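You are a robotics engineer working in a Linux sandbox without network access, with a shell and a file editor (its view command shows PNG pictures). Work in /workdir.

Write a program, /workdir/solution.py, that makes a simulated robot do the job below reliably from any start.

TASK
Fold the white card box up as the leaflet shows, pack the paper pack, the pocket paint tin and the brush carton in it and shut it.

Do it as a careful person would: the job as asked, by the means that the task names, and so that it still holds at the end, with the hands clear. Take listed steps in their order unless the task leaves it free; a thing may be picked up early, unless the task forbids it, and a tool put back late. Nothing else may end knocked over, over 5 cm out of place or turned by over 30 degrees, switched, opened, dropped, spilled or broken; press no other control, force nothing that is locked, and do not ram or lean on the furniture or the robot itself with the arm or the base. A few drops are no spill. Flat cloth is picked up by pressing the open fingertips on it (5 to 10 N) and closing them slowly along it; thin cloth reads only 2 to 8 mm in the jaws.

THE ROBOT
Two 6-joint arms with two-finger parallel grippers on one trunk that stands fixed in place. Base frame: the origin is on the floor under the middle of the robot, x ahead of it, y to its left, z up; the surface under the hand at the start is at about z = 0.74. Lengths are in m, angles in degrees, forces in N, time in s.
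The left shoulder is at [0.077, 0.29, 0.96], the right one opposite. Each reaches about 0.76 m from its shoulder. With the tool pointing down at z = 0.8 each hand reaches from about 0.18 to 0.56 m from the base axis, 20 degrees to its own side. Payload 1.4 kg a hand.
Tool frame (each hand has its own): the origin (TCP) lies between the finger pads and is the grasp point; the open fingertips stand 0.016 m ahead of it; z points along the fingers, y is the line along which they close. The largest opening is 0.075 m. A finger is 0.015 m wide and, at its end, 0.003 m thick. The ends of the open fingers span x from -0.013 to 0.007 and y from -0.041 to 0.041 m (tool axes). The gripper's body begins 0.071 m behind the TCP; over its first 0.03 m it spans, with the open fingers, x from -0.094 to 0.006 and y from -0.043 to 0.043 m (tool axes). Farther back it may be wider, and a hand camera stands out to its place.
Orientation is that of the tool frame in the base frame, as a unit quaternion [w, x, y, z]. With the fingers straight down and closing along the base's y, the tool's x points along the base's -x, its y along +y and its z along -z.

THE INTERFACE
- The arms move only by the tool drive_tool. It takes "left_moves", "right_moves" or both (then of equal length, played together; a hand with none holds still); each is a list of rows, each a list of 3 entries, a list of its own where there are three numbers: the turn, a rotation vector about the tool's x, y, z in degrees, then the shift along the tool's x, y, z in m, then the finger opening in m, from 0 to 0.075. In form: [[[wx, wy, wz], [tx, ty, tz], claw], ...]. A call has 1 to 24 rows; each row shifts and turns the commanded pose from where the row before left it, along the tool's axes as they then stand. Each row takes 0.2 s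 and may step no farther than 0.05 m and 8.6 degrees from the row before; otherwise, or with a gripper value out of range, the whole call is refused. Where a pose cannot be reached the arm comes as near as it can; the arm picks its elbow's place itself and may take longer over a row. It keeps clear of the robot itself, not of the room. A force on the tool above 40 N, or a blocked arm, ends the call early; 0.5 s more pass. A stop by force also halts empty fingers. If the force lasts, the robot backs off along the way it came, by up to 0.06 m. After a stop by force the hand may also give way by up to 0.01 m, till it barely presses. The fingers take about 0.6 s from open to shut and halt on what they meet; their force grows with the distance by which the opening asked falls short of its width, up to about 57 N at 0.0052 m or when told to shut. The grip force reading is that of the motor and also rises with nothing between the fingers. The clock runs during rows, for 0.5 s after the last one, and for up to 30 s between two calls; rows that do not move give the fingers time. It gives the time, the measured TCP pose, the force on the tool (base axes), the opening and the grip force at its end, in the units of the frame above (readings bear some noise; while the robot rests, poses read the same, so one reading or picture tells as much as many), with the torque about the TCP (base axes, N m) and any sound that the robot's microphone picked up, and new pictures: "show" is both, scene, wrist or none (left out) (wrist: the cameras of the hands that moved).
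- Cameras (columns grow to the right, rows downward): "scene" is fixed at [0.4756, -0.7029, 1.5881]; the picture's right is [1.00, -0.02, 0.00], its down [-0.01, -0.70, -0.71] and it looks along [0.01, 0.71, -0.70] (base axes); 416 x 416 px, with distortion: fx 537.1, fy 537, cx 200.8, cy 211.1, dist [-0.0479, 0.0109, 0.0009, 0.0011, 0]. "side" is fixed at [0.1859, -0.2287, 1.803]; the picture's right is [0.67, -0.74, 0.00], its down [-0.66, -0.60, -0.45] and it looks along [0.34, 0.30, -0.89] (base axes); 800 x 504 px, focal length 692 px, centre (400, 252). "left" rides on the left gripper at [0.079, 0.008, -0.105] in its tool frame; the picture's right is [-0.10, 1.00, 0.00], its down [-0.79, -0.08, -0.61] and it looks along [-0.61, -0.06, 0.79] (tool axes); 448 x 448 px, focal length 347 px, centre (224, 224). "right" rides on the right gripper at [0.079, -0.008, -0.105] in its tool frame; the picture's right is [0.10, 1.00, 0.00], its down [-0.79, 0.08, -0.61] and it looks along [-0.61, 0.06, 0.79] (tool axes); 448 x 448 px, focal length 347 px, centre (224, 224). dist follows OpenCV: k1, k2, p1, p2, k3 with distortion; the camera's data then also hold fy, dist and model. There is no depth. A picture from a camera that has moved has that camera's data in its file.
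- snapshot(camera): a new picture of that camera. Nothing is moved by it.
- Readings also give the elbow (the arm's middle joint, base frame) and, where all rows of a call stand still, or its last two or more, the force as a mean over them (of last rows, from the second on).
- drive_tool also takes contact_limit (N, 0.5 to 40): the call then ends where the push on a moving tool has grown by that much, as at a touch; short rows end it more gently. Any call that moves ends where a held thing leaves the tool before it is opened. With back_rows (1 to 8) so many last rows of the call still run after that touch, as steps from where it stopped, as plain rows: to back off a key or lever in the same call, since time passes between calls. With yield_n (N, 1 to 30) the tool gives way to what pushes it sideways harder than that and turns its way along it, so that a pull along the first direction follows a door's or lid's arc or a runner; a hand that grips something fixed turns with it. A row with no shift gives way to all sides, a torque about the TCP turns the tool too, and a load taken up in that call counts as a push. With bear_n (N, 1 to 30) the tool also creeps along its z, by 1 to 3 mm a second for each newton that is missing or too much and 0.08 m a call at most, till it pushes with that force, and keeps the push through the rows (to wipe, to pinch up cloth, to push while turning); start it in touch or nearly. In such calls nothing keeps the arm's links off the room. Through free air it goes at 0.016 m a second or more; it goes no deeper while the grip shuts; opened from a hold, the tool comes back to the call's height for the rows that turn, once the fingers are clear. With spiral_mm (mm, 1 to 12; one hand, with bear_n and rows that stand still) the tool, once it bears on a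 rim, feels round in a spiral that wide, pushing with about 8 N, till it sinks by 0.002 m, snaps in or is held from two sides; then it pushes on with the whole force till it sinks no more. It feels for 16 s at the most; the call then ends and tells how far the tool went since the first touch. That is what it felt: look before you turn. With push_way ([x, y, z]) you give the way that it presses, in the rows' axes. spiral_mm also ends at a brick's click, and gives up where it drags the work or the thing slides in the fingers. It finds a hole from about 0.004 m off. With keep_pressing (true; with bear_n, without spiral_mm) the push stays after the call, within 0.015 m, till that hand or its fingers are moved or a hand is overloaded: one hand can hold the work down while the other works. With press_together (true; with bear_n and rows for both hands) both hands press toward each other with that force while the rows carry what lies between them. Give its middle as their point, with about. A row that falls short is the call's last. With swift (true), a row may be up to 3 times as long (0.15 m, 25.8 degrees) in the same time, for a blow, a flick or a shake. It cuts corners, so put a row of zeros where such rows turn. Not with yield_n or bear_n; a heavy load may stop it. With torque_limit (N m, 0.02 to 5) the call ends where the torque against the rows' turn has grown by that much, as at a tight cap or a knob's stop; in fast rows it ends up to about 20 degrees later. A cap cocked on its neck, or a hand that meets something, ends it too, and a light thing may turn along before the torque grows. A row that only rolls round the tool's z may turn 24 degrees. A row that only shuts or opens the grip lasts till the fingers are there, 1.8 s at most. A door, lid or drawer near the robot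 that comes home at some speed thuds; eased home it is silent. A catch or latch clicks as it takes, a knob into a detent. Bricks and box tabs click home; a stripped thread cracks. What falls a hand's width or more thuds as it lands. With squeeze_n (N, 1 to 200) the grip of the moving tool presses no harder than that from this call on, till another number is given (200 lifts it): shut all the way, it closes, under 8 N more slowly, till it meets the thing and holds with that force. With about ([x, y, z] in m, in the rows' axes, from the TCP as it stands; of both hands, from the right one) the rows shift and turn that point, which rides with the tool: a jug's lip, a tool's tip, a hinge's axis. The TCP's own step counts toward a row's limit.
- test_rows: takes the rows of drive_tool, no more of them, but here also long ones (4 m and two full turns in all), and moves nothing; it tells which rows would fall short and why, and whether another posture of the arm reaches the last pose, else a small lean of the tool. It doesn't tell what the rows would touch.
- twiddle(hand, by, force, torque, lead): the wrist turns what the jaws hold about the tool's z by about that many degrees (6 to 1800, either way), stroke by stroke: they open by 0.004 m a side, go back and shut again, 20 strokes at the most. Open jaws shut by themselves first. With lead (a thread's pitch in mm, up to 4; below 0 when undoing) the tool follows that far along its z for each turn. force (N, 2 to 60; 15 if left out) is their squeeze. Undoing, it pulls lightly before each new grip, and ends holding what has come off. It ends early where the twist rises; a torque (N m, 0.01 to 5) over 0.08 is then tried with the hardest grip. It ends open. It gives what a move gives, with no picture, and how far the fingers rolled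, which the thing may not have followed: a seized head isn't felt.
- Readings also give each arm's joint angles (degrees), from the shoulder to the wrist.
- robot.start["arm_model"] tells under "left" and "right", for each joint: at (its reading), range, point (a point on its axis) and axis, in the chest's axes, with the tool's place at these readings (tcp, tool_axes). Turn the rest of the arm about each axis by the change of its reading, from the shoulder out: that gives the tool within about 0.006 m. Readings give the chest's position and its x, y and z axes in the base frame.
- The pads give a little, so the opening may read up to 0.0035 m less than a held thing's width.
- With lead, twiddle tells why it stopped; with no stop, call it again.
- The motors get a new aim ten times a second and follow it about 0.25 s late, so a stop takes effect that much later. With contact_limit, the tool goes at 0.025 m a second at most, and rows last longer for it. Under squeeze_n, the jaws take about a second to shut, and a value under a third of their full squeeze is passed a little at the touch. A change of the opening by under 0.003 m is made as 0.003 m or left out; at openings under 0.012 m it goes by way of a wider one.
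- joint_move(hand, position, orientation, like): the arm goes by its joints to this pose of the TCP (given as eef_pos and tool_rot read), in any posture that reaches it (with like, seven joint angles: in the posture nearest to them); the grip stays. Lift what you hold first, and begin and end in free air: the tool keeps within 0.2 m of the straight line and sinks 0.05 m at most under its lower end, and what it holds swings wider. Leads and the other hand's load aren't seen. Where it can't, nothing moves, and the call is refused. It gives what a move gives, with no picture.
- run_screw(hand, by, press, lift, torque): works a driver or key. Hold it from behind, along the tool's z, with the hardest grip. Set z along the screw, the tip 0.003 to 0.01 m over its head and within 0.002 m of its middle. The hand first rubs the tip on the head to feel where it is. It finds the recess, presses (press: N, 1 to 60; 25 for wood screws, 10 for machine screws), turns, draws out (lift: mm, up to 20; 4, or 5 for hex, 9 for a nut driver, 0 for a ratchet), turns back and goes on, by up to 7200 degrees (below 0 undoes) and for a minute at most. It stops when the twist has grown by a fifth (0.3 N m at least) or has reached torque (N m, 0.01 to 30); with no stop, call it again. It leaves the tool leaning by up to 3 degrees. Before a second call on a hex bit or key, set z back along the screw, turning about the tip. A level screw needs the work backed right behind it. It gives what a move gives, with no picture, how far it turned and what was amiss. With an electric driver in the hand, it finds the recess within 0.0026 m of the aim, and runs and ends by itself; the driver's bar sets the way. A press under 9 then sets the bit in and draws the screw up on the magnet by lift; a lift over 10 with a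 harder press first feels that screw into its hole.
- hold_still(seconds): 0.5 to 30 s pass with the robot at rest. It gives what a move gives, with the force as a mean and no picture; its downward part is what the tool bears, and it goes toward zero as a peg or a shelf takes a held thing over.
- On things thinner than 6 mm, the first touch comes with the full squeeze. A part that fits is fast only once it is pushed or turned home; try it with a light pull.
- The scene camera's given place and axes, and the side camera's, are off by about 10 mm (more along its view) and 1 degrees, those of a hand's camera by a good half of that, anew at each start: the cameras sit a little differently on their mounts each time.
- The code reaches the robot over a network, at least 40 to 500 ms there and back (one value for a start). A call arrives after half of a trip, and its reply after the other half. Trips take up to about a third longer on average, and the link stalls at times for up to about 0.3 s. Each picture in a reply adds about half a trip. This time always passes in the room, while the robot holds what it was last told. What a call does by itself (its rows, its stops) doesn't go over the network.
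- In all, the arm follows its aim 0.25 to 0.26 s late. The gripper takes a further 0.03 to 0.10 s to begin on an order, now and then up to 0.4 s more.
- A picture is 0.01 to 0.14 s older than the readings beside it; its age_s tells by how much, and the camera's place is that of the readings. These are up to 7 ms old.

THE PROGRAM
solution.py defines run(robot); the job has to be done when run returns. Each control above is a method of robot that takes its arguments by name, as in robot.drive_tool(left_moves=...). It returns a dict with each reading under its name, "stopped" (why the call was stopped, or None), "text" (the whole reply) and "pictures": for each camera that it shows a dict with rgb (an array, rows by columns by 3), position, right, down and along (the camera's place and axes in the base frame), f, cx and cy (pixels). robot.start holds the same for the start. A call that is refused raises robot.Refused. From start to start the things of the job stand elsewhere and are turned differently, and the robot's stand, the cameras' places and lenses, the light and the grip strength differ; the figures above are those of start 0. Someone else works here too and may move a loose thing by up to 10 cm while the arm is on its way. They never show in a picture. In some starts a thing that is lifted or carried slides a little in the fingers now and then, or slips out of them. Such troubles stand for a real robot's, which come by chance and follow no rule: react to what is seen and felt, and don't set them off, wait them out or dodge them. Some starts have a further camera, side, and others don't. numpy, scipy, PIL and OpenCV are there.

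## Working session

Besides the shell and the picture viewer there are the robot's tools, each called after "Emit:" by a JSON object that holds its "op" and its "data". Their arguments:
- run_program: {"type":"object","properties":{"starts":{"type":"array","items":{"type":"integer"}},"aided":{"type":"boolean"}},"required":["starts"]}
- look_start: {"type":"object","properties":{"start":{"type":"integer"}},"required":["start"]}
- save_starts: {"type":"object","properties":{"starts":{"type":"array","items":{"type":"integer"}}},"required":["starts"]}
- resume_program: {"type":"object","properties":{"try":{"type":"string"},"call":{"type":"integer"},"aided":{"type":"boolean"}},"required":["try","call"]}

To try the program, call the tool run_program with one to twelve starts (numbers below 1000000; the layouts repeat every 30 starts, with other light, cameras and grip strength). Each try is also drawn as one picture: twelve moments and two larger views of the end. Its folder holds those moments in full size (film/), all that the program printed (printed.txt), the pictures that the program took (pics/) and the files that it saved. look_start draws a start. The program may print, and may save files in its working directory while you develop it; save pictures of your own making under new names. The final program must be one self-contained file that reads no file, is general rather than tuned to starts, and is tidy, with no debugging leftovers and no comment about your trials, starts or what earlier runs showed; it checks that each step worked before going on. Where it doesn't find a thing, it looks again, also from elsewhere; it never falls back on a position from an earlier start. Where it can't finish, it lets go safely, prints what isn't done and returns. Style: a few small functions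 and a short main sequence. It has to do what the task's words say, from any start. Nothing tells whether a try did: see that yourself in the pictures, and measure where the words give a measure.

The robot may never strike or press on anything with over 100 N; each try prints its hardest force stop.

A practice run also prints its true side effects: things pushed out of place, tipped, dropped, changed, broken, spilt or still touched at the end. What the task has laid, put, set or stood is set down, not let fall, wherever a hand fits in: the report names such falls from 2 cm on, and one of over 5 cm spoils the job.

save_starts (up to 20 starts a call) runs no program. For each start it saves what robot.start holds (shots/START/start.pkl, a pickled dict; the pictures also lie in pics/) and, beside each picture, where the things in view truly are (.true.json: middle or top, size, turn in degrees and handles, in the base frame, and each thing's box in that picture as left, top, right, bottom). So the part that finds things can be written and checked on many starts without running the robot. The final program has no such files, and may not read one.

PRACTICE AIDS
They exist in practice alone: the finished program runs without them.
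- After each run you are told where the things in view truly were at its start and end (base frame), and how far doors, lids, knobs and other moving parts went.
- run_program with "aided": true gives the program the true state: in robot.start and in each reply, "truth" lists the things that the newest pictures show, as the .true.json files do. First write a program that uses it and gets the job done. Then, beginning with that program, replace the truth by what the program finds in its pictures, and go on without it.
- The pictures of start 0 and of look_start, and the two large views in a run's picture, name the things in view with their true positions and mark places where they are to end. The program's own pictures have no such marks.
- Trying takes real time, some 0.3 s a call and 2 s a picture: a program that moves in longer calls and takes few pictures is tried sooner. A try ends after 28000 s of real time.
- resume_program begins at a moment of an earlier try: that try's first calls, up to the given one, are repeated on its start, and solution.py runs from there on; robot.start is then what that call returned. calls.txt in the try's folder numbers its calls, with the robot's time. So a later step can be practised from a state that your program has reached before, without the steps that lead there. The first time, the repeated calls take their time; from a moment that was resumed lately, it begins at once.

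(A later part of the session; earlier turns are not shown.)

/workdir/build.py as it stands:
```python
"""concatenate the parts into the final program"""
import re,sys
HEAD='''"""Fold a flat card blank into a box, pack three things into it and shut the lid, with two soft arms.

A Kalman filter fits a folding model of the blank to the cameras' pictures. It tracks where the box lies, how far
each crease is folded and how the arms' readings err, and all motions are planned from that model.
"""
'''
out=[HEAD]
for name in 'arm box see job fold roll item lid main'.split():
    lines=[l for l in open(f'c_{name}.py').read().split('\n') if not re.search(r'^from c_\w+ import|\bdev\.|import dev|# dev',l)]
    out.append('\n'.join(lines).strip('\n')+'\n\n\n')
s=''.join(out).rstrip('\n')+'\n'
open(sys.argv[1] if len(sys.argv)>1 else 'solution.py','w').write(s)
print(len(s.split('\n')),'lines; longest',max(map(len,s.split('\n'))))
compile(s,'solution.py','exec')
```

```bash
cd /workdir && grep -v " push \|^      " runs/148_start330/log.txt | cut -c1-160
```

```text
== shut the box t=1160 real=4 saved at 607
SPOILT wedge
610 l [ 20.  11. 162.] aim [ 20.   5. 110.] F [  9. -11. -14.] g75 back 91 lid 15 flap 62 LW 94 RW 90 RB 99 | 13 -19 3 t0
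613 l [ 21.  -7. 261.] aim [ 20.  -6. 264.] F [-1.  3.  6.] g75 back 41 lid? 15 flap 59 LW 94 RW 90 LB 91 RB 95 | 15 -20 1 t0
Trouble: the lid is caught between the fingers
616 l [ 20.  -6. 262.] aim [ 20.  -6. 264.] F [-1.  3.  5.] g75 back 41 lid? 15 flap 59 LW 94 RW 90 LB 91 RB 95 | 15 -20 1 t0
619 l [-202.  311.  231.] aim [-202.  311.  230.] F [-1. -0. -3.] g75 back 41 lid 13 flap? 59 LW 94 RW 90 LB 91 RB 95 | 15 -20 1 t0
626 l [-203.  311.  231.] aim [-202.  311.  230.] F [-1. -0. -3.] g75 back 41 lid 13 flap 59 LW 94 RW 90 LB 91 RB 95 | 15 -15 1 t0
630 l [-385.  356.  234.] aim [-383.  357.  230.] F [-0. -1. -4.] g75 back? 41 lid? 13 flap 59 LW 94 RW? 90 LB? 91 RB? 95 | 15 -15 1 t0
635 l [-206.  310.  230.] aim [-202.  311.  230.] F [-0. -0. -2.] g75 back 41 lid 13 flap 59 LW 94 RW 90 LB 91 RB 95 | 15 -15 1 t0
635 see back 49/41 lid 13/13 at 412 154 2  | 5 -10 -1 t0
639 see at 412 154 2 [0.5 0.7] | 5 -10 -1 t0
641 clamp r(-57,-74,26)F(0,0,-8)g9 flap=59 lid=13 back=41 LB=91 LF=90 | 5 -10 -1 t0
642 carried r(-58,-78,27)F(-1,-0,-5)g9  | 10 -16 -5 t2
644 see at 416 146 -2  | 6 -8 -1 t2
649 corner l(16,39,176)F(-0,0,-3)g43 flap=75 lid=29 back=78 | 5 -10 -1 t1
654 l [ 15.   7. 110.] aim [ 20.   6. 111.] F [-0.  1. -1.] g75 back 90 lid 54 flap 59 LW 94 RW 90 LB 91 RB 95 | 4 -12 -1 t0
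657 l [14. 64. 67.] aim [20. 64. 69.] F [ 1.  0. -2.] g75 back 90 lid 52 flap 59 LW 94 RW 90 LB? 91 RB 95 | 4 -12 -1 t0
660 l [14. 55. 57.] aim [20. 55. 59.] F [ 1. -1. -1.] g60 back 91 lid 61 flap 59 LW 94 RW 90 LB? 91 RB 95 | 4 -12 -1 t0
661 notch l(14,55,57)F(1,-1,-1)g60 r(10,-119,119)F(-2,-5,4)g0 flap=59 lid=62 back=91 | 4 -12 -1 t0
saved at 661
   lid 153.0 1.4781342
666 l [13. 55. 55.] aim [20. 55. 59.] F [ 1. -1. -1.] g60 back 90 lid 63 flap 70 LW 94 RW 90 LB? 91 RB? 95 | 4 -12 -1 t0
669 l [14. 54. 55.] aim [20. 55. 59.] F [ 0. -1. -1.] g60 back 90 lid 65 flap 85 LW 94 RW? 90 LB? 91 RB? 95 | 4 -12 -1 t0
672 l [13. 54. 54.] aim [20. 55. 59.] F [ 0. -2. -1.] g60 back 86 lid 71 flap 97 LW 94 RW? 90 LB 91 RB? 95 | 4 -12 -1 t0
675 l [13. 54. 54.] aim [20. 55. 59.] F [ 0. -2. -1.] g60 back 86 lid 71 flap 102 LW 94 RW 90 LB 91 RB? 95 | 4 -12 -1 t0
678 l [13. 52. 43.] aim [20. 51. 49.] F [-1. -0. -6.] g57 back 90 lid 92 flap 88 LW 94 RW 90 LB? 92 RB? 95 | 4 -11 -1 t0
678 down l(13,52,43)F(-1,-0,-6)g57 r(1,-57,71)F(1,3,-0)g0 flap=88 lid=92 back=90 | 4 -11 -1 t0
682 l [12. 55. 44.] aim [20. 52. 47.] F [  0.   1. -14.] g57 back 88 lid 94 flap 86 LW 94 RW 90 LB? 92 RB? 95 | 4 -11 -1 t0
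682 pressed l(12,55,44)F(0,1,-14)g57 r(11,-119,101)F(-2,-4,3)g0  | 4 -11 -1 t0
685 l [16. 62. 50.] aim [20. 60. 53.] F [ 1. -0.  0.] g72 back 88 lid 94 flap 86 LW 94 RW 90 LB? 92 RB? 95 | 4 -12 -1 t0
688 l [ 18. 160. 119.] aim [ 20. 160. 120.] F [-1.  1.  3.] g72 back 88 lid 94 flap 86 LW 94 RW 90 LB? 92 RB? 95 | 4 -12 -1 t0
691 l [-226.  319.  231.] aim [-226.  318.  230.] F [-1. -0. -3.] g75 back 88 lid 94 flap 86 LW 94 RW 90 LB? 92 RB? 95 | 4 -12 -1 t0
   showing 0.0
   fit 234 93 89
   fit 255 93 90
696 see back 93/88 lid 90/94 at 416 146 -2  | 4 -12 -1 t0
== stop t=1283 real=151 saved at 696
700 l [-44.  15.  81.] aim [-42.  14.  80.] F [ 1. -2. -7.] g75 back 88 lid 94 flap 86 LW 94 RW 90 LB 90 RB? 95 | 4 -12 -1 t0
702 see L 94/90 at 416 146 -2  | 4 -12 -1 t0
705 l [-66.  14.  51.] aim [-60.  14.  28.] F [  4.  -5. -20.] g74 back 91 lid 92 flap 88 LW 94 RW 90 LB 91 RB? 95 | 4 -12 -1 t0
  STOP 706 stopped in row 2 (left hand): the force on the tool passed its limit at 40 N (the readings are from after the 
708 l [-67.   9.  51.] aim [-67.   9.  51.] F [  4.  -9. -33.] g37 back 89 lid 94 flap 86 LW 94 RW 90 LB 91 RB? 95 | 35 -17 -1 t0
711 l [-60.  10.  51.] aim [-67.   9.  51.] F [-1. -0.  1.] g2 back 88 lid 95 flap 85 LW 94 RW 90 LB 91 RB? 95 | 29 -15 -1 t0
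711 pinched 23 gf57 l(-60,10,51)F(-1,-0,1)g2 flap=85 | 29 -15 -1 t0
  STOP 712 stopped in row 5 (left hand): the held thing left the tool; the commanded pose is now the measured one
715 l [-71.  58.  51.] aim [-73.  59.  51.] F [-0.  1.  1.] g0 back 88 lid 95 flap 85 LW 94 RW 90 LB 90 RB? 95 | 25 -10 -2 t0
717 l [-71.  58.  51.] aim [-73.  59.  51.] F [-0.  1.  1.] g0 back 88 lid 95 flap 85 LW 94 RW 90 LB 90 RB? 95 | 25 -10 -2 t0
717 carried l(-71,58,51)F(-0,1,1)g0 lid=95 | 25 -10 -2 t0
720 l [-68.   9.  84.] aim [-67.   9.  85.] F [-0.  2.  6.] g75 back 88 lid 95 flap 85 LW 94 RW 90 LB 90 RB? 95 | 50 -71 -10 t0
722 see L 92/91 at 459 140 -10  | 3 -14 -1 t0
726 l [-42. -13.  79.] aim [-42. -14.  80.] F [-0. -1. -0.] g75 back 88 lid 95 flap 85 LW 94 RW 90 LB 90 RB? 95 | 3 -14 -1 t0
728 see L 94/91 at 459 139 -10  | 3 -13 -1 t0
731 l [-59. -20.  50.] aim [-60. -14.  28.] F [  3.  -4. -10.] g75 back 90 lid 92 flap 88 LW 94 RW 90 LB 90 RB? 95 | 8 -18 -1 t0
734 l [-59. -26.  51.] aim [-87. -14.  28.] F [-1. -1. -8.] g2 back 88 lid 95 flap 85 LW 94 RW 90 LB 89 RB? 95 | 31 -28 -1 t2
737 l [-59. -27.  51.] aim [-87. -14.  28.] F [-1. -1. -8.] g2 back 88 lid 95 flap 85 LW 94 RW 90 LB 89 RB? 95 | 31 -28 -1 t2
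737 pinched 23 gf57 l(-59,-27,51)F(-1,-1,-8)g2 top=81 | 31 -28 -1 t2
740 l [-103.    9.   51.] aim [-139.   23.   28.] F [-3.  4. -1.] g2 back 88 lid 95 flap 85 LW 94 RW 90 LB 89 RB? 95 | -5 22 5 t4
740 carried l(-103,9,51)F(-3,4,-1)g2  | -5 22 5 t4
743 l [-91. -15.  82.] aim [-87. -14.  85.] F [-0.  3.  5.] g75 back 88 lid 95 flap 85 LW 94 RW 90 LB 89 RB? 95 | 25 -18 -5 t10
745 see L 105/90 at 439 194 -6 [0.  0.8] | -2 -15 0 t10
748 l [-43.  14.  78.] aim [-42.  14.  80.] F [-1.  1.  3.] g75 back 88 lid 95 flap 85 LW 94 RW 90 LB 90 RB? 95 | 72 1 -4 t0
750 see L 93/90 at 505 208 -8  | 6 -13 -2 t0
753 l [-65.  14.  49.] aim [-61.  14.  28.] F [  3.  -2. -13.] g75 back 88 lid 95 flap 85 LW 94 RW 90 LB 90 RB? 95 | 6 -13 -2 t0
756 l [-69.  14.  49.] aim [-87.  14.  28.] F [ 1. -0. -8.] g2 back 88 lid 95 flap 85 LW 94 RW 90 LB 90 RB? 95 | 21 -17 -3 t0
759 l [-69.  14.  49.] aim [-87.  14.  28.] F [ 1. -0. -8.] g2 back 88 lid 95 flap 85 LW 94 RW 90 LB 90 RB? 95 | 21 -17 -3 t0
759 pinched 23 gf57 l(-69,14,49)F(1,-0,-8)g2 inner=98 | 21 -17 -3 t0
  STOP 760 stopped in row 13 (left hand): the held thing left the tool; the commanded pose is now the measured one
763 l [-177.  -20.   30.] aim [-179.  -22.   28.] F [-1. -0.  0.] g0 back 88 lid 95 flap 85 LW 88 RW 90 LB 89 RB? 95 | -61 -13 15 t0
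765 l [-177.  -20.   30.] aim [-179.  -22.   28.] F [-1. -0.  0.] g0 back 88 lid 95 flap 85 LW 88 RW 90 LB 89 RB? 95 | -61 -13 15 t0
765 carried l(-177,-20,30)F(-1,-0,0)g0 LW=88 | -61 -13 15 t0
768 l [-88.  15.  82.] aim [-87.  14.  85.] F [-1.  1.  6.] g75 back 88 lid 95 flap 85 LW 88 RW 90 LB 90 RB? 95 | 53 -9 3 t0
770 see L 91/90 at 459 201 3  | 6 -13 -1 t0
774 l [-43.  14.  78.] aim [-42.  14.  80.] F [-1.  1.  4.] g75 back 88 lid 95 flap 85 LW 88 RW 90 LB 90 RB? 95 | 6 -13 -1 t0
776 see L 94/90 at 459 202 3  | 6 -14 -1 t0
779 l [-65.  13.  50.] aim [-60.  14.  28.] F [  3.  -4. -17.] g74 back 90 lid 92 flap 88 LW 88 RW 90 LB 90 RB? 95 | 6 -14 -1 t0
782 l [-60.   9.  50.] aim [-87.  14.  28.] F [  0.  -3. -13.] g2 back 88 lid 95 flap 85 LW 88 RW 89 LB 90 RB? 95 | 31 -16 -1 t0
785 l [-60.   9.  50.] aim [-87.  14.  28.] F [  0.  -3. -13.] g2 back 88 lid 95 flap 85 LW 88 RW 89 LB 90 RB? 95 | 31 -16 -1 t0
785 pinched 23 gf57 l(-60,9,50)F(0,-3,-13)g2  | 31 -16 -1 t0
  STOP 786 stopped in row 7 (left hand): the held thing left the tool; the commanded pose is now the measured one
789 l [-128.   17.   31.] aim [-133.   18.   28.] F [-0. -0. -2.] g0 back 88 lid 95 flap 85 LW 88 RW 89 LB 90 RB? 95 | 13 -19 -4 t0
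791 l [-128.   17.   31.] aim [-133.   18.   28.] F [-0. -0. -2.] g0 back 88 lid 95 flap 85 LW 88 RW 89 LB 90 RB? 95 | 13 -19 -4 t0
791 carried l(-128,17,31)F(-0,-0,-2)g0  | 13 -19 -4 t0
794 l [-86.  14.  83.] aim [-87.  14.  85.] F [-0.  1.  4.] g75 back 88 lid 95 flap 85 LW 88 RW 89 LB 90 RB? 95 | 60 -14 0 t0
796 see L 73/90 at 466 197 -0  | 6 -14 -1 t0
800 l [-43.  15.  79.] aim [-42.  14.  80.] F [-1.  1.  4.] g75 back 88 lid 95 flap 85 LW 88 RW 89 LB 90 RB? 95 | 6 -14 -1 t0
802 see L 94/90 at 466 197 -0  | 6 -14 -1 t0
805 l [-64.  11.  51.] aim [-60.  14.  28.] F [  3.  -5. -13.] g74 back 90 lid 92 flap 88 LW 88 RW 89 LB 91 RB? 95 | 6 -15 -1 t0
808 l [-60.   6.  52.] aim [-87.  14.  28.] F [ -0.  -2. -10.] g2 back 88 lid 95 flap 85 LW 88 RW 89 LB 90 RB? 95 | 32 -22 -3 t0
811 l [-60.   6.  52.] aim [-87.  14.  28.] F [-0. -2. -9.] g2 back 88 lid 95 flap 85 LW 88 RW 89 LB 90 RB? 95 | 32 -22 -3 t0
811 pinched 23 gf56 l(-60,6,52)F(-0,-2,-9)g2  | 32 -22 -3 t0
  STOP 812 stopped in row 7 (left hand): the held thing left the tool; the commanded pose is now the measured one
815 l [-142.   15.   27.] aim [-141.   15.   28.] F [ 0. -1. -3.] g0 back 88 lid 95 flap 85 LW 88 RW 89 LB 90 RB? 95 | 17 -18 -3 t0
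817 l [-142.   15.   27.] aim [-141.   15.   28.] F [ 0. -1. -3.] g0 back 88 lid 95 flap 85 LW 88 RW 89 LB 90 RB? 95 | 17 -18 -3 t0
817 carried l(-142,15,27)F(0,-1,-3)g0  | 17 -18 -3 t0
820 l [-87.  14.  83.] aim [-87.  14.  85.] F [-1.  1.  1.] g75 back 88 lid 95 flap 85 LW 88 RW 89 LB 90 RB? 95 | 71 -18 -2 t0
822 see L 72/90 at 477 194 -2  | 6 -15 -1 t0
826 l [-42.  15.  78.] aim [-42.  14.  80.] F [-1.  1.  3.] g75 back 88 lid 95 flap 85 LW 88 RW 89 LB 90 RB? 95 | 6 -15 -1 t0
828 see L 94/90 at 477 195 -2  | 6 -16 -1 t0
831 l [-56.   6.  52.] aim [-60.  14.  28.] F [ 2. -2. -8.] g75 back 90 lid 92 flap 88 LW 88 RW 89 LB 91 RB? 95 | 13 -21 -3 t0
  STOP 832 stopped in row 6 (left hand): the held thing left the tool; the commanded pose is now the measured one
835 l [-62.   3.  55.] aim [-87.  14.  28.] F [-1. -1. -9.] g0 back 88 lid 95 flap 85 LW 88 RW 89 LB 90 RB? 95 | 31 -27 -4 t0
837 l [-62.   3.  55.] aim [-87.  14.  28.] F [-1. -1. -9.] g0 back 88 lid 95 flap 85 LW 88 RW 89 LB 90 RB? 95 | 31 -27 -3 t0
840 l [-62.   3.  55.] aim [-87.  14.  28.] F [-1. -1. -8.] g0 back 88 lid 95 flap 85 LW 88 RW 89 LB 90 RB? 95 | 31 -26 -3 t0
840 pinched 23 gf42 l(-62,3,55)F(-1,-1,-8)g0  | 31 -26 -3 t0
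843 l [-88.  13.  82.] aim [-87.  14.  85.] F [-1.  1.  2.] g75 back 88 lid 95 flap 85 LW 88 RW 89 LB 90 RB? 95 | 42 -30 -5 t0
847 l [-43.  14.  78.] aim [-42.  14.  80.] F [-1. -1. -1.] g75 back 88 lid 95 flap 85 LW 88 RW 89 LB 90 RB? 95 | 42 -30 -5 t0
849 see L 93/90 at 515 182 -6  | 4 -17 -1 t0
852 l [-59.   8.  52.] aim [-60.  14.  28.] F [ 2. -3. -9.] g75 back 90 lid 92 flap 88 LW 88 RW 89 LB 90 RB? 95 | 9 -21 -2 t0
  STOP 853 stopped in row 5 (left hand): the held thing left the tool; the commanded pose is now the measured one
856 l [-86.  14.  28.] aim [-87.  14.  28.] F [ 0. -0. -0.] g0 back 88 lid 95 flap 85 LW 88 RW 89 LB 90 RB? 95 | 24 -28 -4 t0
858 l [-86.  14.  28.] aim [-87.  14.  28.] F [ 0. -0. -0.] g0 back 88 lid 95 flap 85 LW 88 RW 89 LB 90 RB? 95 | 24 -28 -4 t0
861 l [-86.  14.  28.] aim [-87.  14.  28.] F [ 0. -0. -0.] g0 back 88 lid 95 flap 85 LW 88 RW 89 LB 90 RB? 95 | 24 -28 -4 t0
861 pinched 23 gf41 l(-86,14,28)F(0,-0,-0)g0  | 24 -28 -4 t0
864 l [-88.  14.  82.] aim [-87.  14.  85.] F [-1.  1.  2.] g75 back 88 lid 95 flap 85 LW 88 RW 89 LB 90 RB? 95 | 37 -38 -10 t0
868 l [-42.   0.  79.] aim [-42.  -0.  80.] F [-0. -1.  0.] g75 back 88 lid 95 flap 85 LW 88 RW 89 LB 90 RB? 95 | 37 -38 -10 t0
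870 see L 94/92 at 548 160 -15  | 4 -16 -1 t0
873 l [-63.  -3.  51.] aim [-60.  -0.  28.] F [ 3. -2. -7.] g74 back 90 lid 92 flap 88 LW 88 RW 89 LB 90 RB? 95 | 4 -16 -1 t0
876 l [-68.  -4.  53.] aim [-87.  -0.  28.] F [-1.  1. -5.] g2 back 88 lid 95 flap 85 LW 88 RW 89 LB 89 RB? 95 | 22 -27 -2 t1
879 l [-68.  -4.  53.] aim [-87.  -0.  28.] F [-1.  1. -5.] g2 back 88 lid 95 flap 85 LW 88 RW 89 LB 89 RB? 95 | 22 -27 -2 t1
879 pinched 23 gf58 l(-68,-4,53)F(-1,1,-5)g2  | 22 -27 -2 t1
  STOP 880 stopped in row 14 (left hand): the held thing left the tool; the commanded pose is now the measured one
883 l [-226.  -24.   27.] aim [-226.  -21.   28.] F [0. 2. 1.] g0 back 88 lid 95 flap 85 LW 88 RW 89 LB 89 RB? 95 | -83 6 11 t0
885 l [-226.  -24.   27.] aim [-226.  -21.   28.] F [0. 2. 1.] g0 back 88 lid 95 flap 85 LW 88 RW 89 LB 89 RB? 95 | -83 6 11 t0
885 carried l(-226,-24,27)F(0,2,1)g0  | -83 6 11 t0
888 l [-87.  -2.  84.] aim [-87.  -0.  85.] F [-1.  3.  3.] g74 back 88 lid 95 flap 85 LW 88 RW 89 LB 89 RB? 95 | 53 -31 -3 t0
890 see L 92/90 at 460 181 -3  | 5 -15 -1 t0
Trouble: the box does not stay in place
893 l [-137.    8.   85.] aim [-136.    9.   85.] F [-1.  3.  3.] g74 back 88 lid 95 flap 85 LW 88 RW 89 LB 89 RB? 95 | 5 -15 -1 t0
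896 l [-137.    7.   99.] aim [-136.    9.  100.] F [-1.  3.  3.] g74 back 88 lid 95 flap 85 LW 88 RW 89 LB 89 RB? 95 | 5 -15 -1 t0
900 l [-277.  273.  229.] aim [-276.  273.  230.] F [-0.  1.  6.] g74 back 88 lid 95 flap? 85 LW 88 RW? 89 LB 89 RB? 95 | 5 -15 -1 t0
904 l [-277.  273.  230.] aim [-276.  273.  230.] F [-0.  1.  5.] g74 back 88 lid 95 flap? 85 LW 88 RW? 89 LB 89 RB? 95 | 5 -15 -1 t0
908 l [-461.  310.  233.] aim [-460.  309.  230.] F [-1.  0.  3.] g74 back? 88 lid? 95 flap? 85 LW? 88 RW? 89 LB? 89 RB? 95 | 5 -15 -1 t0
913 l [-278.  273.  230.] aim [-276.  273.  230.] F [0. 1. 5.] g74 back 88 lid 95 flap? 85 LW 88 RW? 89 LB 89 RB? 95 | 5 -15 -1 t0
913 see at 460 181 -3  | 5 -15 -1 t0
916 l [-44.  14.  78.] aim [-42.  14.  80.] F [ 1. -2. -2.] g74 back 88 lid 95 flap 85 LW 88 RW 89 LB 89 RB? 95 | 5 -15 -1 t0
918 see L 94/90 at 460 180 -3  | 5 -14 -1 t0
921 l [-54.   5.  50.] aim [-60.  14.  28.] F [  2.  -3. -10.] g74 back 90 lid 92 flap 88 LW 88 RW 89 LB 90 RB? 95 | 15 -23 -2 t0
924 l [-59.   1.  52.] aim [-87.  14.  28.] F [-0. -1. -9.] g2 back 88 lid 95 flap 85 LW 88 RW 89 LB 89 RB? 95 | 33 -28 -3 t0
927 l [-59.   1.  52.] aim [-87.  14.  28.] F [-0. -1. -9.] g2 back 88 lid 95 flap 85 LW 88 RW 89 LB 89 RB? 95 | 33 -28 -3 t0
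927 pinched 23 gf57 l(-59,1,52)F(-0,-1,-9)g2  | 33 -28 -3 t0
  STOP 928 stopped in row 7 (left hand): the held thing left the tool; the commanded pose is now the measured one
931 l [-136.   23.   27.] aim [-136.   25.   28.] F [0. 1. 1.] g0 back 88 lid 95 flap 85 LW 88 RW 89 LB 89 RB? 95 | 17 -22 -5 t0
933 l [-136.   23.   27.] aim [-136.   25.   28.] F [0. 1. 1.] g0 back 88 lid 95 flap 85 LW 88 RW 89 LB 89 RB? 95 | 17 -22 -5 t0
933 carried l(-136,23,27)F(0,1,1)g0  | 17 -22 -5 t0
936 l [-86.  13.  83.] aim [-87.  14.  85.] F [-1.  2.  4.] g75 back 88 lid 95 flap 85 LW 88 RW 89 LB 89 RB? 95 | 65 -39 -7 t0
938 see L 73/90 at 473 174 -7  | 4 -16 -1 t0
942 l [-42.   2.  78.] aim [-42.  -0.  80.] F [-1.  1.  3.] g75 back 88 lid 95 flap 85 LW 88 RW 89 LB 89 RB? 95 | 4 -16 -1 t0
944 see L 94/90 at 473 174 -7  | 4 -16 -1 t0
947 l [-56.  -7.  51.] aim [-60.  -0.  28.] F [ 2. -2. -8.] g75 back 90 lid 92 flap 88 LW 88 RW 89 LB 91 RB? 95 | 11 -21 -3 t0
950 l [-64.  -9.  54.] aim [-87.  -0.  28.] F [-1. -0. -7.] g2 back 88 lid 95 flap 85 LW 88 RW 89 LB 90 RB? 95 | 27 -27 -3 t1
953 l [-64.  -9.  54.] aim [-87.  -0.  28.] F [-1. -0. -7.] g2 back 88 lid 95 flap 85 LW 88 RW 89 LB 90 RB? 95 | 27 -27 -3 t1
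< truncated lines 153-194 >
...-60.  14.  28.] F [ 2. -3. -9.] g74 back 90 lid 92 flap 88 LW 88 RW 89 LB 91 RB? 95 | 10 -19 -3 t0
1046 l [-62.   4.  55.] aim [-87.  14.  28.] F [-2.  0. -7.] g0 back 88 lid 95 flap 85 LW 88 RW 89 LB 90 RB? 95 | 30 -26 -4 t0
1049 l [-62.   4.  55.] aim [-87.  14.  28.] F [-2.  0. -7.] g0 back 88 lid 95 flap 85 LW 88 RW 89 LB 90 RB? 95 | 30 -26 -4 t0
1049 pinched 23 gf39 l(-62,4,55)F(-2,0,-7)g0  | 30 -26 -4 t0
1052 l [-85.  13.  85.] aim [-87.  14.  85.] F [-1.  1.  1.] g75 back 88 lid 95 flap 85 LW 88 RW 89 LB 90 RB? 95 | 43 -30 -6 t0
1055 l [-41.  11.  81.] aim [-42.  14.  80.] F [-0. -1. -1.] g75 back 88 lid 95 flap 85 LW 88 RW 89 LB 90 RB? 95 | 43 -30 -6 t0
1057 see L 94/92 at 510 167 -9  | 5 -17 -2 t0
1060 l [-60.   6.  52.] aim [-60.  14.  28.] F [ 2. -3. -8.] g75 back 90 lid 92 flap 88 LW 88 RW 89 LB 90 RB? 95 | 7 -20 -2 t0
  STOP 1061 stopped in row 7 (left hand): the held thing left the tool; the commanded pose is now the measured one
1064 l [-66.   4.  54.] aim [-87.  14.  28.] F [-0. -0. -7.] g0 back 88 lid 95 flap 85 LW 88 RW 89 LB 90 RB? 95 | 23 -27 -3 t0
1066 l [-66.   4.  54.] aim [-87.  14.  28.] F [-0. -0. -7.] g0 back 88 lid 95 flap 85 LW 88 RW 89 LB 90 RB? 95 | 23 -27 -3 t0
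1069 l [-67.   4.  54.] aim [-87.  14.  28.] F [-0. -0. -8.] g0 back 88 lid 95 flap 85 LW 88 RW 89 LB 90 RB? 95 | 23 -27 -3 t0
1069 pinched 23 gf30 l(-67,4,54)F(-0,-0,-8)g0  | 23 -27 -3 t0
1072 l [-88.  13.  82.] aim [-87.  14.  85.] F [-1.  1.  2.] g75 back 88 lid 95 flap 85 LW 88 RW 89 LB 90 RB? 95 | 38 -34 -5 t0
1076 l [-42. -15.  79.] aim [-42. -14.  80.] F [-1. -1.  0.] g75 back 88 lid 95 flap 85 LW 88 RW 89 LB 90 RB? 95 | 38 -34 -5 t0
1078 see L 94/92 at 545 150 -12  | 3 -17 -2 t0
1081 l [-58. -21.  50.] aim [-60. -14.  28.] F [ 2. -2. -5.] g75 back 90 lid 93 flap 87 LW 88 RW 89 LB 90 RB? 95 | 9 -24 -3 t0
1084 l [-73. -21.  52.] aim [-87. -14.  28.] F [ 0.  0. -5.] g2 back 88 lid 95 flap 85 LW 88 RW 89 LB 90 RB? 95 | 13 -28 -4 t0
1087 l [-74. -21.  52.] aim [-87. -14.  28.] F [-0.  0. -5.] g2 back 88 lid 95 flap 85 LW 88 RW 89 LB 90 RB? 95 | 13 -27 -4 t0
1087 pinched 23 gf57 l(-74,-21,52)F(-0,0,-5)g2  | 13 -27 -4 t0
1090 l [-186.  -18.   52.] aim [-222.  -14.   28.] F [-3.  2. -3.] g2 back 88 lid 95 flap 85 LW 88 RW 89 LB 89 RB? 95 | -88 20 8 t5
1090 carried l(-186,-18,52)F(-3,2,-3)g2  | -88 20 8 t5
1093 l [-86. -17.  87.] aim [-87. -14.  85.] F [-1.  2.  2.] g75 back 88 lid 95 flap 85 LW 88 RW 89 LB 89 RB? 95 | 48 -24 -3 t0
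1095 see L 91/90 at 455 188 -3  | 5 -15 -1 t0
Trouble: the box does not stay in place
1098 l [-131.  -15.   87.] aim [-131.  -12.   85.] F [-0.  2.  2.] g75 back 88 lid 95 flap 85 LW 88 RW 89 LB 89 RB? 95 | 5 -15 -1 t0
1101 l [-131.  -15.  101.] aim [-131.  -12.  100.] F [-1.  2.  2.] g75 back 88 lid 95 flap 85 LW 88 RW 89 LB 89 RB? 95 | 5 -15 -1 t0
1104 l [-269.  267.  228.] aim [-269.  268.  230.] F [-0.  1.  7.] g75 back 88 lid 95 flap? 85 LW 88 RW? 89 LB 89 RB? 95 | 5 -15 -1 t0
1108 l [-270.  267.  229.] aim [-269.  268.  230.] F [-0.  1.  6.] g75 back 88 lid 95 flap? 85 LW 88 RW? 89 LB 89 RB? 95 | 5 -15 -1 t0
1112 l [-454.  305.  232.] aim [-453.  305.  230.] F [-1.  0.  3.] g75 back? 88 lid? 95 flap? 85 LW? 88 RW? 89 LB? 89 RB? 95 | 5 -15 -1 t0
1117 l [-271.  267.  229.] aim [-269.  268.  230.] F [0. 1. 6.] g75 back 88 lid 95 flap? 85 LW 88 RW? 89 LB 89 RB? 95 | 5 -15 -1 t0
1117 see at 455 188 -3  | 5 -15 -1 t0
1120 l [-44.  14.  78.] aim [-42.  14.  80.] F [ 1. -1. -6.] g75 back 88 lid 95 flap 85 LW 88 RW 89 LB 89 RB? 95 | 5 -15 -1 t0
1122 see L 94/90 at 455 188 -3  | 5 -15 -1 t0
1125 l [-65.  11.  50.] aim [-60.  14.  28.] F [  4.  -4. -15.] g74 back 90 lid 92 flap 88 LW 88 RW 89 LB 90 RB? 95 | 5 -15 -1 t0
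1128 l [-63.   6.  50.] aim [-87.  14.  28.] F [  1.  -3. -12.] g2 back 88 lid 95 flap 85 LW 88 RW 89 LB 90 RB? 95 | 27 -20 -1 t0
1131 l [-63.   6.  50.] aim [-87.  14.  28.] F [  1.  -3. -12.] g2 back 88 lid 95 flap 85 LW 88 RW 89 LB 90 RB? 95 | 27 -20 -1 t0
1131 pinched 23 gf56 l(-63,6,50)F(1,-3,-12)g2  | 27 -20 -1 t0
  STOP 1132 stopped in row 7 (left hand): the held thing left the tool; the commanded pose is now the measured one
1135 l [-124.   16.   32.] aim [-131.   18.   28.] F [-0. -0. -2.] g0 back 88 lid 95 flap 85 LW 88 RW 89 LB 89 RB? 95 | -10 -15 2 t0
1137 l [-124.   16.   32.] aim [-131.   18.   28.] F [-0. -0. -2.] g0 back 88 lid 95 flap 85 LW 88 RW 89 LB 89 RB? 95 | -10 -15 2 t0
1137 carried l(-124,16,32)F(-0,-0,-2)g0  | -10 -15 2 t0
1140 l [-88.  13.  84.] aim [-87.  14.  85.] F [-0.  2.  5.] g75 back 88 lid 95 flap 85 LW 88 RW 89 LB 90 RB? 95 | 50 -29 -4 t0
1142 see L 91/90 at 457 183 -4  | 5 -15 -1 t0
1146 l [-42.  15.  79.] aim [-42.  14.  80.] F [-1.  1.  2.] g75 back 88 lid 95 flap 85 LW 88 RW 89 LB 90 RB? 95 | 5 -15 -1 t0
1148 see L 94/90 at 457 183 -4  | 5 -15 -1 t0
1151 l [-65.  12.  50.] aim [-60.  14.  28.] F [  4.  -4. -17.] g74 back 90 lid 92 flap 88 LW 88 RW 89 LB 90 RB? 95 | 5 -15 -1 t0
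1154 l [-62.   8.  50.] aim [-87.  14.  28.] F [  1.  -2. -12.] g2 back 88 lid 95 flap 85 LW 88 RW 89 LB 90 RB? 95 | 28 -20 -2 t0
1157 l [-62.   8.  50.] aim [-87.  14.  28.] F [  1.  -2. -12.] g2 back 88 lid 95 flap 85 LW 88 RW 89 LB 90 RB? 95 | 28 -20 -2 t0
1157 pinched 23 gf57 l(-62,8,50)F(1,-2,-12)g2  | 28 -20 -2 t0
  STOP 1158 stopped in row 7 (left hand): the held thing left the tool; the commanded pose is now the measured one
1161 l [-130.   20.   31.] aim [-133.   20.   28.] F [-0. -0. -1.] g0 back 88 lid 95 flap 85 LW 88 RW 89 LB 89 RB? 95 | 32 -13 2 t0
1163 l [-130.   20.   31.] aim [-133.   20.   28.] F [-0. -0. -1.] g0 back 88 lid 95 flap 85 LW 88 RW 89 LB 89 RB? 95 | 32 -13 2 t0
1163 carried l(-130,20,31)F(-0,-0,-1)g0  | 32 -13 2 t0
1166 l [-87.  14.  83.] aim [-87.  14.  85.] F [-0.  1.  5.] g74 back 88 lid 95 flap 85 LW 88 RW 89 LB 89 RB? 95 | 77 -27 -1 t0
1168 see L 23/90 at 459 186 -1 [0.9 0.6] | 30 -16 -1 t0
1172 l [-99.  14.  79.] aim [-99.  14.  80.] F [-1. -0.  1.] g74 back 88 lid 95 flap 85 LW 88 RW 89 LB 89 RB? 95 | 30 -16 -1 t0
1174 see L 93/90 at 483 185 -1  | 6 -15 -1 t0
1177 l [-67.  13.  49.] aim [-61.  14.  28.] F [  3.  -3. -13.] g74 back 88 lid 95 flap 85 LW 88 RW 89 LB 90 RB? 95 | 6 -15 -1 t0
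  STOP 1178 stopped in row 4 (left hand): the force on the tool passed its limit at 40 N (the readings are from after the 
1180 l [-64.   7.  49.] aim [-64.   7.  49.] F [  2.  -3. -14.] g0 back 88 lid 95 flap 85 LW 88 RW 89 LB 90 RB? 95 | 34 -21 -2 t0
1183 l [-63.   7.  49.] aim [-64.   7.  49.] F [-0. -0. -0.] g0 back 88 lid 95 flap 85 LW 88 RW 89 LB 90 RB? 95 | 34 -21 -2 t0
1183 pinched 23 gf44 l(-63,7,49)F(-0,-0,-0)g0  | 34 -21 -2 t0
1186 l [-62.   6.  83.] aim [-64.   7.  85.] F [-1.  1.  4.] g74 back 88 lid 95 flap 85 LW 88 RW 89 LB 90 RB? 95 | 62 -25 -6 t0
1190 l [-43.  15.  79.] aim [-42.  14.  80.] F [-0.  1.  3.] g74 back 88 lid 95 flap 85 LW 88 RW 89 LB 90 RB? 95 | 62 -25 -6 t0
1192 see L 93/92 at 540 177 -5  | 5 -17 -2 t0
1195 l [-58.   9.  51.] aim [-61.  14.  28.] F [ 2. -2. -7.] g74 back 90 lid 92 flap 88 LW 88 RW 89 LB 90 RB? 95 | 10 -22 -3 t0
1198 l [-65.   8.  54.] aim [-87.  14.  28.] F [-1.  0. -6.] g0 back 88 lid 95 flap 85 LW 88 RW 89 LB 90 RB? 95 | 27 -29 -4 t0
1201 l [-65.   8.  54.] aim [-87.  14.  28.] F [-1.  0. -6.] g0 back 88 lid 95 flap 85 LW 88 RW 89 LB 89 RB? 95 | 27 -29 -4 t0
1201 pinched 23 gf44 l(-65,8,54)F(-1,0,-6)g0  | 27 -29 -4 t0
1204 l [-86.  16.  83.] aim [-87.  14.  85.] F [-1.  1.  1.] g75 back 88 lid 95 flap 85 LW 88 RW 89 LB 90 RB? 95 | 41 -33 -6 t0
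1207 l [-42.  14.  79.] aim [-42.  14.  80.] F [-0. -0. -2.] g75 back 88 lid 95 flap 85 LW 88 RW 89 LB 90 RB? 95 | 41 -33 -6 t0
1209 see L 93/92 at 577 162 -10  | 4 -18 -1 t0
1212 l [-64.  12.  49.] aim [-61.  14.  28.] F [  3.  -2. -11.] g74 back 90 lid 92 flap 88 LW 88 RW 89 LB 90 RB? 95 | 4 -18 -1 t0
1215 l [-66.   9.  49.] aim [-87.  14.  28.] F [-1. -1. -5.] g2 back 88 lid 95 flap 85 LW 88 RW 89 LB 90 RB? 95 | 24 -25 -2 t0
1218 l [-66.   9.  49.] aim [-87.  14.  28.] F [-1. -1. -5.] g2 back 88 lid 95 flap 85 LW 88 RW 89 LB 90 RB? 95 | 24 -25 -2 t0
1218 pinched 23 gf58 l(-66,9,49)F(-1,-1,-5)g2  | 24 -25 -2 t0
  STOP 1219 stopped in row 8 (left hand): the held thing left the tool; the commanded pose is now the measured one
1222 l [-260.    7.   26.] aim [-257.    8.   28.] F [ 1. -1. -3.] g0 back 88 lid 95 flap 85 LW 88 RW 89 LB 89 RB? 95 | 4 -18 -0 t0
1224 l [-260.    7.   26.] aim [-257.    8.   28.] F [ 1. -1. -3.] g0 back 88 lid 95 flap 85 LW 88 RW 89 LB 89 RB? 95 | 4 -18 -0 t0
1224 carried l(-260,7,26)F(1,-1,-3)g0  | 4 -18 -0 t0
1227 l [-87.  12.  83.] aim [-87.  14.  85.] F [-1.  1.  5.] g75 back 88 lid 95 flap 85 LW 88 RW 89 LB 89 RB? 95 | 169 -53 -9 t0
1229 see L 98/90 at 513 171 -8 [0.  0.4] | 68 -27 -2 t0
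1233 l [-42. -13.  78.] aim [-42. -14.  80.] F [-1.  1.  3.] g75 back 88 lid 95 flap 85 LW 88 RW 89 LB 89 RB? 95 | 68 -27 -2 t0
1235 see L 93/90 at 576 162 -8  | 5 -18 -2 t0
1238 l [-60. -20.  51.] aim [-61. -14.  28.] F [ 2. -2. -6.] g74 back 90 lid 92 flap 88 LW 88 RW 89 LB 90 RB? 95 | 8 -22 -1 t0
1241 l [-68. -22.  53.] aim [-87. -14.  28.] F [-1.  1. -4.] g2 back 88 lid 95 flap 85 LW 88 RW 89 LB 89 RB? 95 | 22 -29 -1 t0
1244 l [-68. -22.  53.] aim [-87. -14.  28.] F [-1.  1. -4.] g2 back 88 lid 95 flap 85 LW 88 RW 89 LB 89 RB? 95 | 22 -29 -1 t0
1244 pinched 23 gf57 l(-68,-22,53)F(-1,1,-4)g2  | 22 -29 -1 t0
1247 l [-214.  -20.   53.] aim [-252.  -15.   28.] F [-3.  1. -4.] g2 back 88 lid 95 flap 85 LW 88 RW 89 LB 89 RB? 95 | -116 7 5 t6
1247 carried l(-214,-20,53)F(-3,1,-4)g2  | -116 7 5 t6
1250 l [-87. -16.  86.] aim [-87. -14.  85.] F [-1.  2.  2.] g75 back 88 lid 95 flap 85 LW 88 RW 89 LB 89 RB? 95 | 48 -27 -3 t0
1252 see L 91/90 at 455 185 -3  | 5 -15 -1 t0
1255 l [-43.  14.  79.] aim [-42.  14.  80.] F [-0.  0. -1.] g75 back 88 lid 95 flap 85 LW 88 RW 89 LB 89 RB? 95 | 5 -15 -1 t0
1257 see L 94/90 at 455 185 -3  | 5 -15 -1 t0
1260 l [-66.  13.  50.] aim [-60.  14.  28.] F [  4.  -4. -17.] g74 back 90 lid 92 flap 88 LW 88 RW 89 LB 90 RB? 95 | 5 -15 -1 t0
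1263 l [-64.  10.  51.] aim [-87.  14.  28.] F [  1.  -3. -13.] g0 back 88 lid 95 flap 85 LW 88 RW 89 LB 90 RB? 95 | 26 -19 -1 t0
1266 l [-64.  10.  51.] aim [-87.  14.  28.] F [  1.  -3. -14.] g0 back 88 lid 95 flap 85 LW 88 RW 89 LB 90 RB? 95 | 26 -19 -1 t0
1266 pinched 23 gf42 l(-64,10,51)F(1,-3,-14)g0 top=79 | 26 -19 -1 t0
1269 l [-87.  14.  82.] aim [-87.  14.  85.] F [-1.  1.  4.] g75 back 88 lid 95 flap 85 LW 88 RW 89 LB 90 RB? 95 | 43 -23 -2 t0
1272 l [-42.  15.  79.] aim [-42.  14.  80.] F [-0.  1.  2.] g75 back 88 lid 95 flap 85 LW 88 RW 89 LB 90 RB? 95 | 43 -23 -2 t0
1274 see L 93/91 at 492 178 -4  | 6 -16 -1 t0
1277 l [-65.  12.  49.] aim [-60.  14.  28.] F [  3.  -3. -15.] g74 back 90 lid 92 flap 88 LW 88 RW 89 LB 90 RB? 95 | 6 -16 -1 t0
1280 l [-66.  11.  50.] aim [-87.  14.  28.] F [  1.  -2. -11.] g0 back 88 lid 95 flap 85 LW 88 RW 89 LB 90 RB? 95 | 26 -20 -2 t0
1283 l [-66.  11.  50.] aim [-87.  14.  28.] F [  1.  -2. -11.] g0 back 88 lid 95 flap 85 LW 88 RW 89 LB 90 RB? 95 | 26 -20 -2 t0
1283 pinched 23 gf44 l(-66,11,50)F(1,-2,-11)g0  | 26 -20 -2 t0
1286 l [-87.  14.  83.] aim [-87.  14.  85.] F [-0.  1.  2.] g75 back 88 lid 95 flap 85 LW 88 RW 89 LB 90 RB? 95 | 43 -25 -4 t0
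1289 l [-42.  15.  79.] aim [-42.  14.  80.] F [-1.  1.  2.] g75 back 88 lid 95 flap 85 LW 88 RW 89 LB 90 RB? 95 | 43 -25 -4 t0
1291 see L 93/91 at 530 170 -6  | 5 -17 -2 t0
1294 l [-65.  13.  49.] aim [-61.  14.  28.] F [  3.  -2. -12.] g74 back 89 lid 94 flap 86 LW 88 RW 89 LB 90 RB? 95 | 5 -17 -2 t0
1297 l [-64.  11.  49.] aim [-87.  14.  28.] F [ 0. -1. -8.] g2 back 88 lid 95 flap 85 LW 88 RW 89 LB 90 RB? 95 | 26 -22 -2 t0
1300 l [-65.  11.  49.] aim [-87.  14.  28.] F [ 0. -1. -8.] g2 back 88 lid 95 flap 85 LW 88 RW 89 LB 90 RB? 95 | 26 -21 -2 t0
1300 pinched 23 gf57 l(-65,11,49)F(0,-1,-8)g2 inner=101 | 26 -21 -2 t0
  STOP 1301 stopped in row 13 (left hand): the held thing left the tool; the commanded pose is now the measured one
1304 l [-211.   20.   27.] aim [-209.   19.   28.] F [ 0. -0. -1.] g0 back 88 lid 95 flap 85 LW 88 RW 89 LB 89 RB? 95 | -29 -9 -1 t0
1306 l [-211.   20.   27.] aim [-209.   19.   28.] F [ 0. -0. -1.] g0 back 88 lid 95 flap 85 LW 88 RW 89 LB 89 RB? 95 | -29 -9 -1 t0
1306 carried l(-211,20,27)F(0,-0,-1)g0  | -29 -9 -1 t0
1309 l [-86.  15.  83.] aim [-87.  14.  85.] F [-1.  1.  6.] g74 back 88 lid 95 flap 85 LW 88 RW 89 LB 89 RB? 95 | 89 -36 -6 t0
1311 see L 91/90 at 496 177 -6  | 5 -16 -1 t0
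1315 l [-42.  15.  78.] aim [-42.  14.  80.] F [-1.  1.  2.] g74 back 88 lid 95 flap 85 LW 88 RW 89 LB 89 RB? 95 | 5 -16 -1 t0
1317 see L 94/90 at 496 177 -6  | 5 -16 -1 t0
1320 l [-64.  14.  49.] aim [-60.  14.  28.] F [  3.  -2. -12.] g74 back 88 lid 95 flap 85 LW 88 RW 89 LB 90 RB? 95 | 5 -16 -1 t0
1323 l [-67.  10.  51.] aim [-87.  14.  28.] F [  1.  -2. -10.] g0 back 88 lid 95 flap 85 LW 88 RW 89 LB 90 RB? 95 | 24 -20 -2 t0
1326 l [-67.  10.  51.] aim [-87.  14.  28.] F [  1.  -2. -10.] g0 back 88 lid 95 flap 85 LW 88 RW 89 LB 90 RB? 95 | 24 -20 -2 t0
1326 pinched 23 gf44 l(-67,10,51)F(1,-2,-10)g0  | 24 -20 -2 t0
1329 l [-87.  12.  83.] aim [-87.  14.  85.] F [-1.  1.  4.] g75 back 88 lid 95 flap 85 LW 88 RW 89 LB 90 RB? 95 | 42 -25 -3 t0
1332 l [-42.  13.  80.] aim [-42.  14.  80.] F [-1.  1.  2.] g75 back 88 lid 95 flap 85 LW 88 RW 89 LB 90 RB? 95 | 42 -25 -3 t0
1334 see L 93/91 at 533 168 -8  | 5 -16 -1 t0
1337 l [-65.  11.  49.] aim [-61.  14.  28.] F [  3.  -2. -12.] g74 back 90 lid 93 flap 87 LW 88 RW 89 LB 90 RB? 95 | 5 -16 -1 t0
1340 l [-63.   8.  49.] aim [-87.  14.  28.] F [-0. -1. -7.] g2 back 88 lid 95 flap 85 LW 88 RW 89 LB 90 RB? 95 | 28 -23 -2 t0
1343 l [-63.   8.  49.] aim [-87.  14.  28.] F [-0. -1. -7.] g2 back 88 lid 95 flap 85 LW 88 RW 89 LB 90 RB? 95 | 28 -23 -2 t0
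1343 pinched 23 gf57 l(-63,8,49)F(-0,-1,-7)g2  | 28 -23 -2 t0
  STOP 1344 stopped in row 13 (left hand): the held thing left the tool; the commanded pose is now the measured one
1347 l [-215.   15.   27.] aim [-212.   16.   28.] F [ 0. -0. -2.] g0 back 88 lid 95 flap 85 LW 88 RW 89 LB 89 RB? 95 | -27 -10 -2 t0
1349 l [-215.   15.   27.] aim [-212.   16.   28.] F [ 0. -0. -2.] g0 back 88 lid 95 flap 85 LW 88 RW 89 LB 89 RB? 95 | -27 -10 -2 t0
1349 carried l(-215,15,27)F(0,-0,-2)g0  | -27 -10 -2 t0
1352 l [-87.  14.  83.] aim [-87.  14.  85.] F [-0.  1.  4.] g75 back 88 lid 95 flap 85 LW 88 RW 89 LB 89 RB? 95 | 94 -39 -9 t0
1354 see L 91/90 at 501 174 -8  | 5 -16 -2 t0
Trouble: the box does not stay in place
1357 l [-181.   12.   83.] aim [-180.   13.   85.] F [-0.  1.  4.] g75 back 88 lid 95 flap 85 LW 88 RW 89 LB 89 RB? 95 | 5 -16 -2 t0
1360 l [-181.   12.   98.] aim [-181.   13.  100.] F [-1.  1.  4.] g75 back 88 lid 95 flap 85 LW 88 RW 89 LB 89 RB? 95 | 5 -16 -2 t0
1364 l [-343.  249.  228.] aim [-342.  249.  230.] F [0. 1. 7.] g75 back 88 lid? 95 flap? 85 LW 88 RW? 89 LB 89 RB? 95 | 5 -16 -2 t0
Not done: stop
```

```bash
cd /workdir && python3 build.py && wc -l solution.py && awk '{ if (length($0)>m) m=length($0) } END {print m}' solution.py && grep -n "dev\b" solution.py | head; python3 -m py_compile solution.py && diff sol_141.py solution.py
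```

```text
1927 lines; longest 132
1926 solution.py
132
1785a1786,1793
> def slide_on_lid(bot, path):
>     """Move the left hand along the lid; if the lid holds it up, draw it out over the top."""
>     arm = bot.left
>     if not bot.follow({arm: path}, step=0.008) or arm.pose[0][2] > arm.goal[0][2] + 0.012:
>         bot.retreat(arm, [lid_pose(bot.box, angle, along, 30, 75) for angle, along in ((125, 115), (125, 150), (105, 200))])
>         raise Failed("the lid is caught between the fingers")
> 
> 
1790,1793c1798,1801
<     keys = [(135, 115, 22, 50, 0, 2), (145, 110, 42, 75, 0, 2), (145, 55, 42, 75, 0, 2.5), (142, 125, 32, 75, 0, 2.5, -1),
<             (142, 58, 32, 75, 0, 2.5, -1)]
<     bot.follow({bot.left: [corner_pose(box, 115, 76, 0, 3), corner_pose(box, 125, 76, 0, 2.5)]
<                 + [lid_pose(box, *key) for key in keys]}, step=0.008)
---
>     keys = [(135, 115, 22, 50, 0, 2), (145, 115, 45, 50, 0, 2), (145, 55, 45, 75, 0, 2.5)]      # clear the flap before opening
>     slide_on_lid(bot, [corner_pose(box, 115, 76, 0, 3), corner_pose(box, 125, 76, 0, 2.5)] + [lid_pose(box, *key) for key in keys])
>     slide_on_lid(bot, [lid_pose(box, 142, along, 32, 75, 0, 2.5, -1) for along in (125, 58)])
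>     slide_on_lid(bot, [notch_pose(box, 150, 16), notch_pose(box, 150)])
1799d1806
<     bot.follow({left: [notch_pose(box, 150, 16), notch_pose(box, 150)]}, step=0.008)
```

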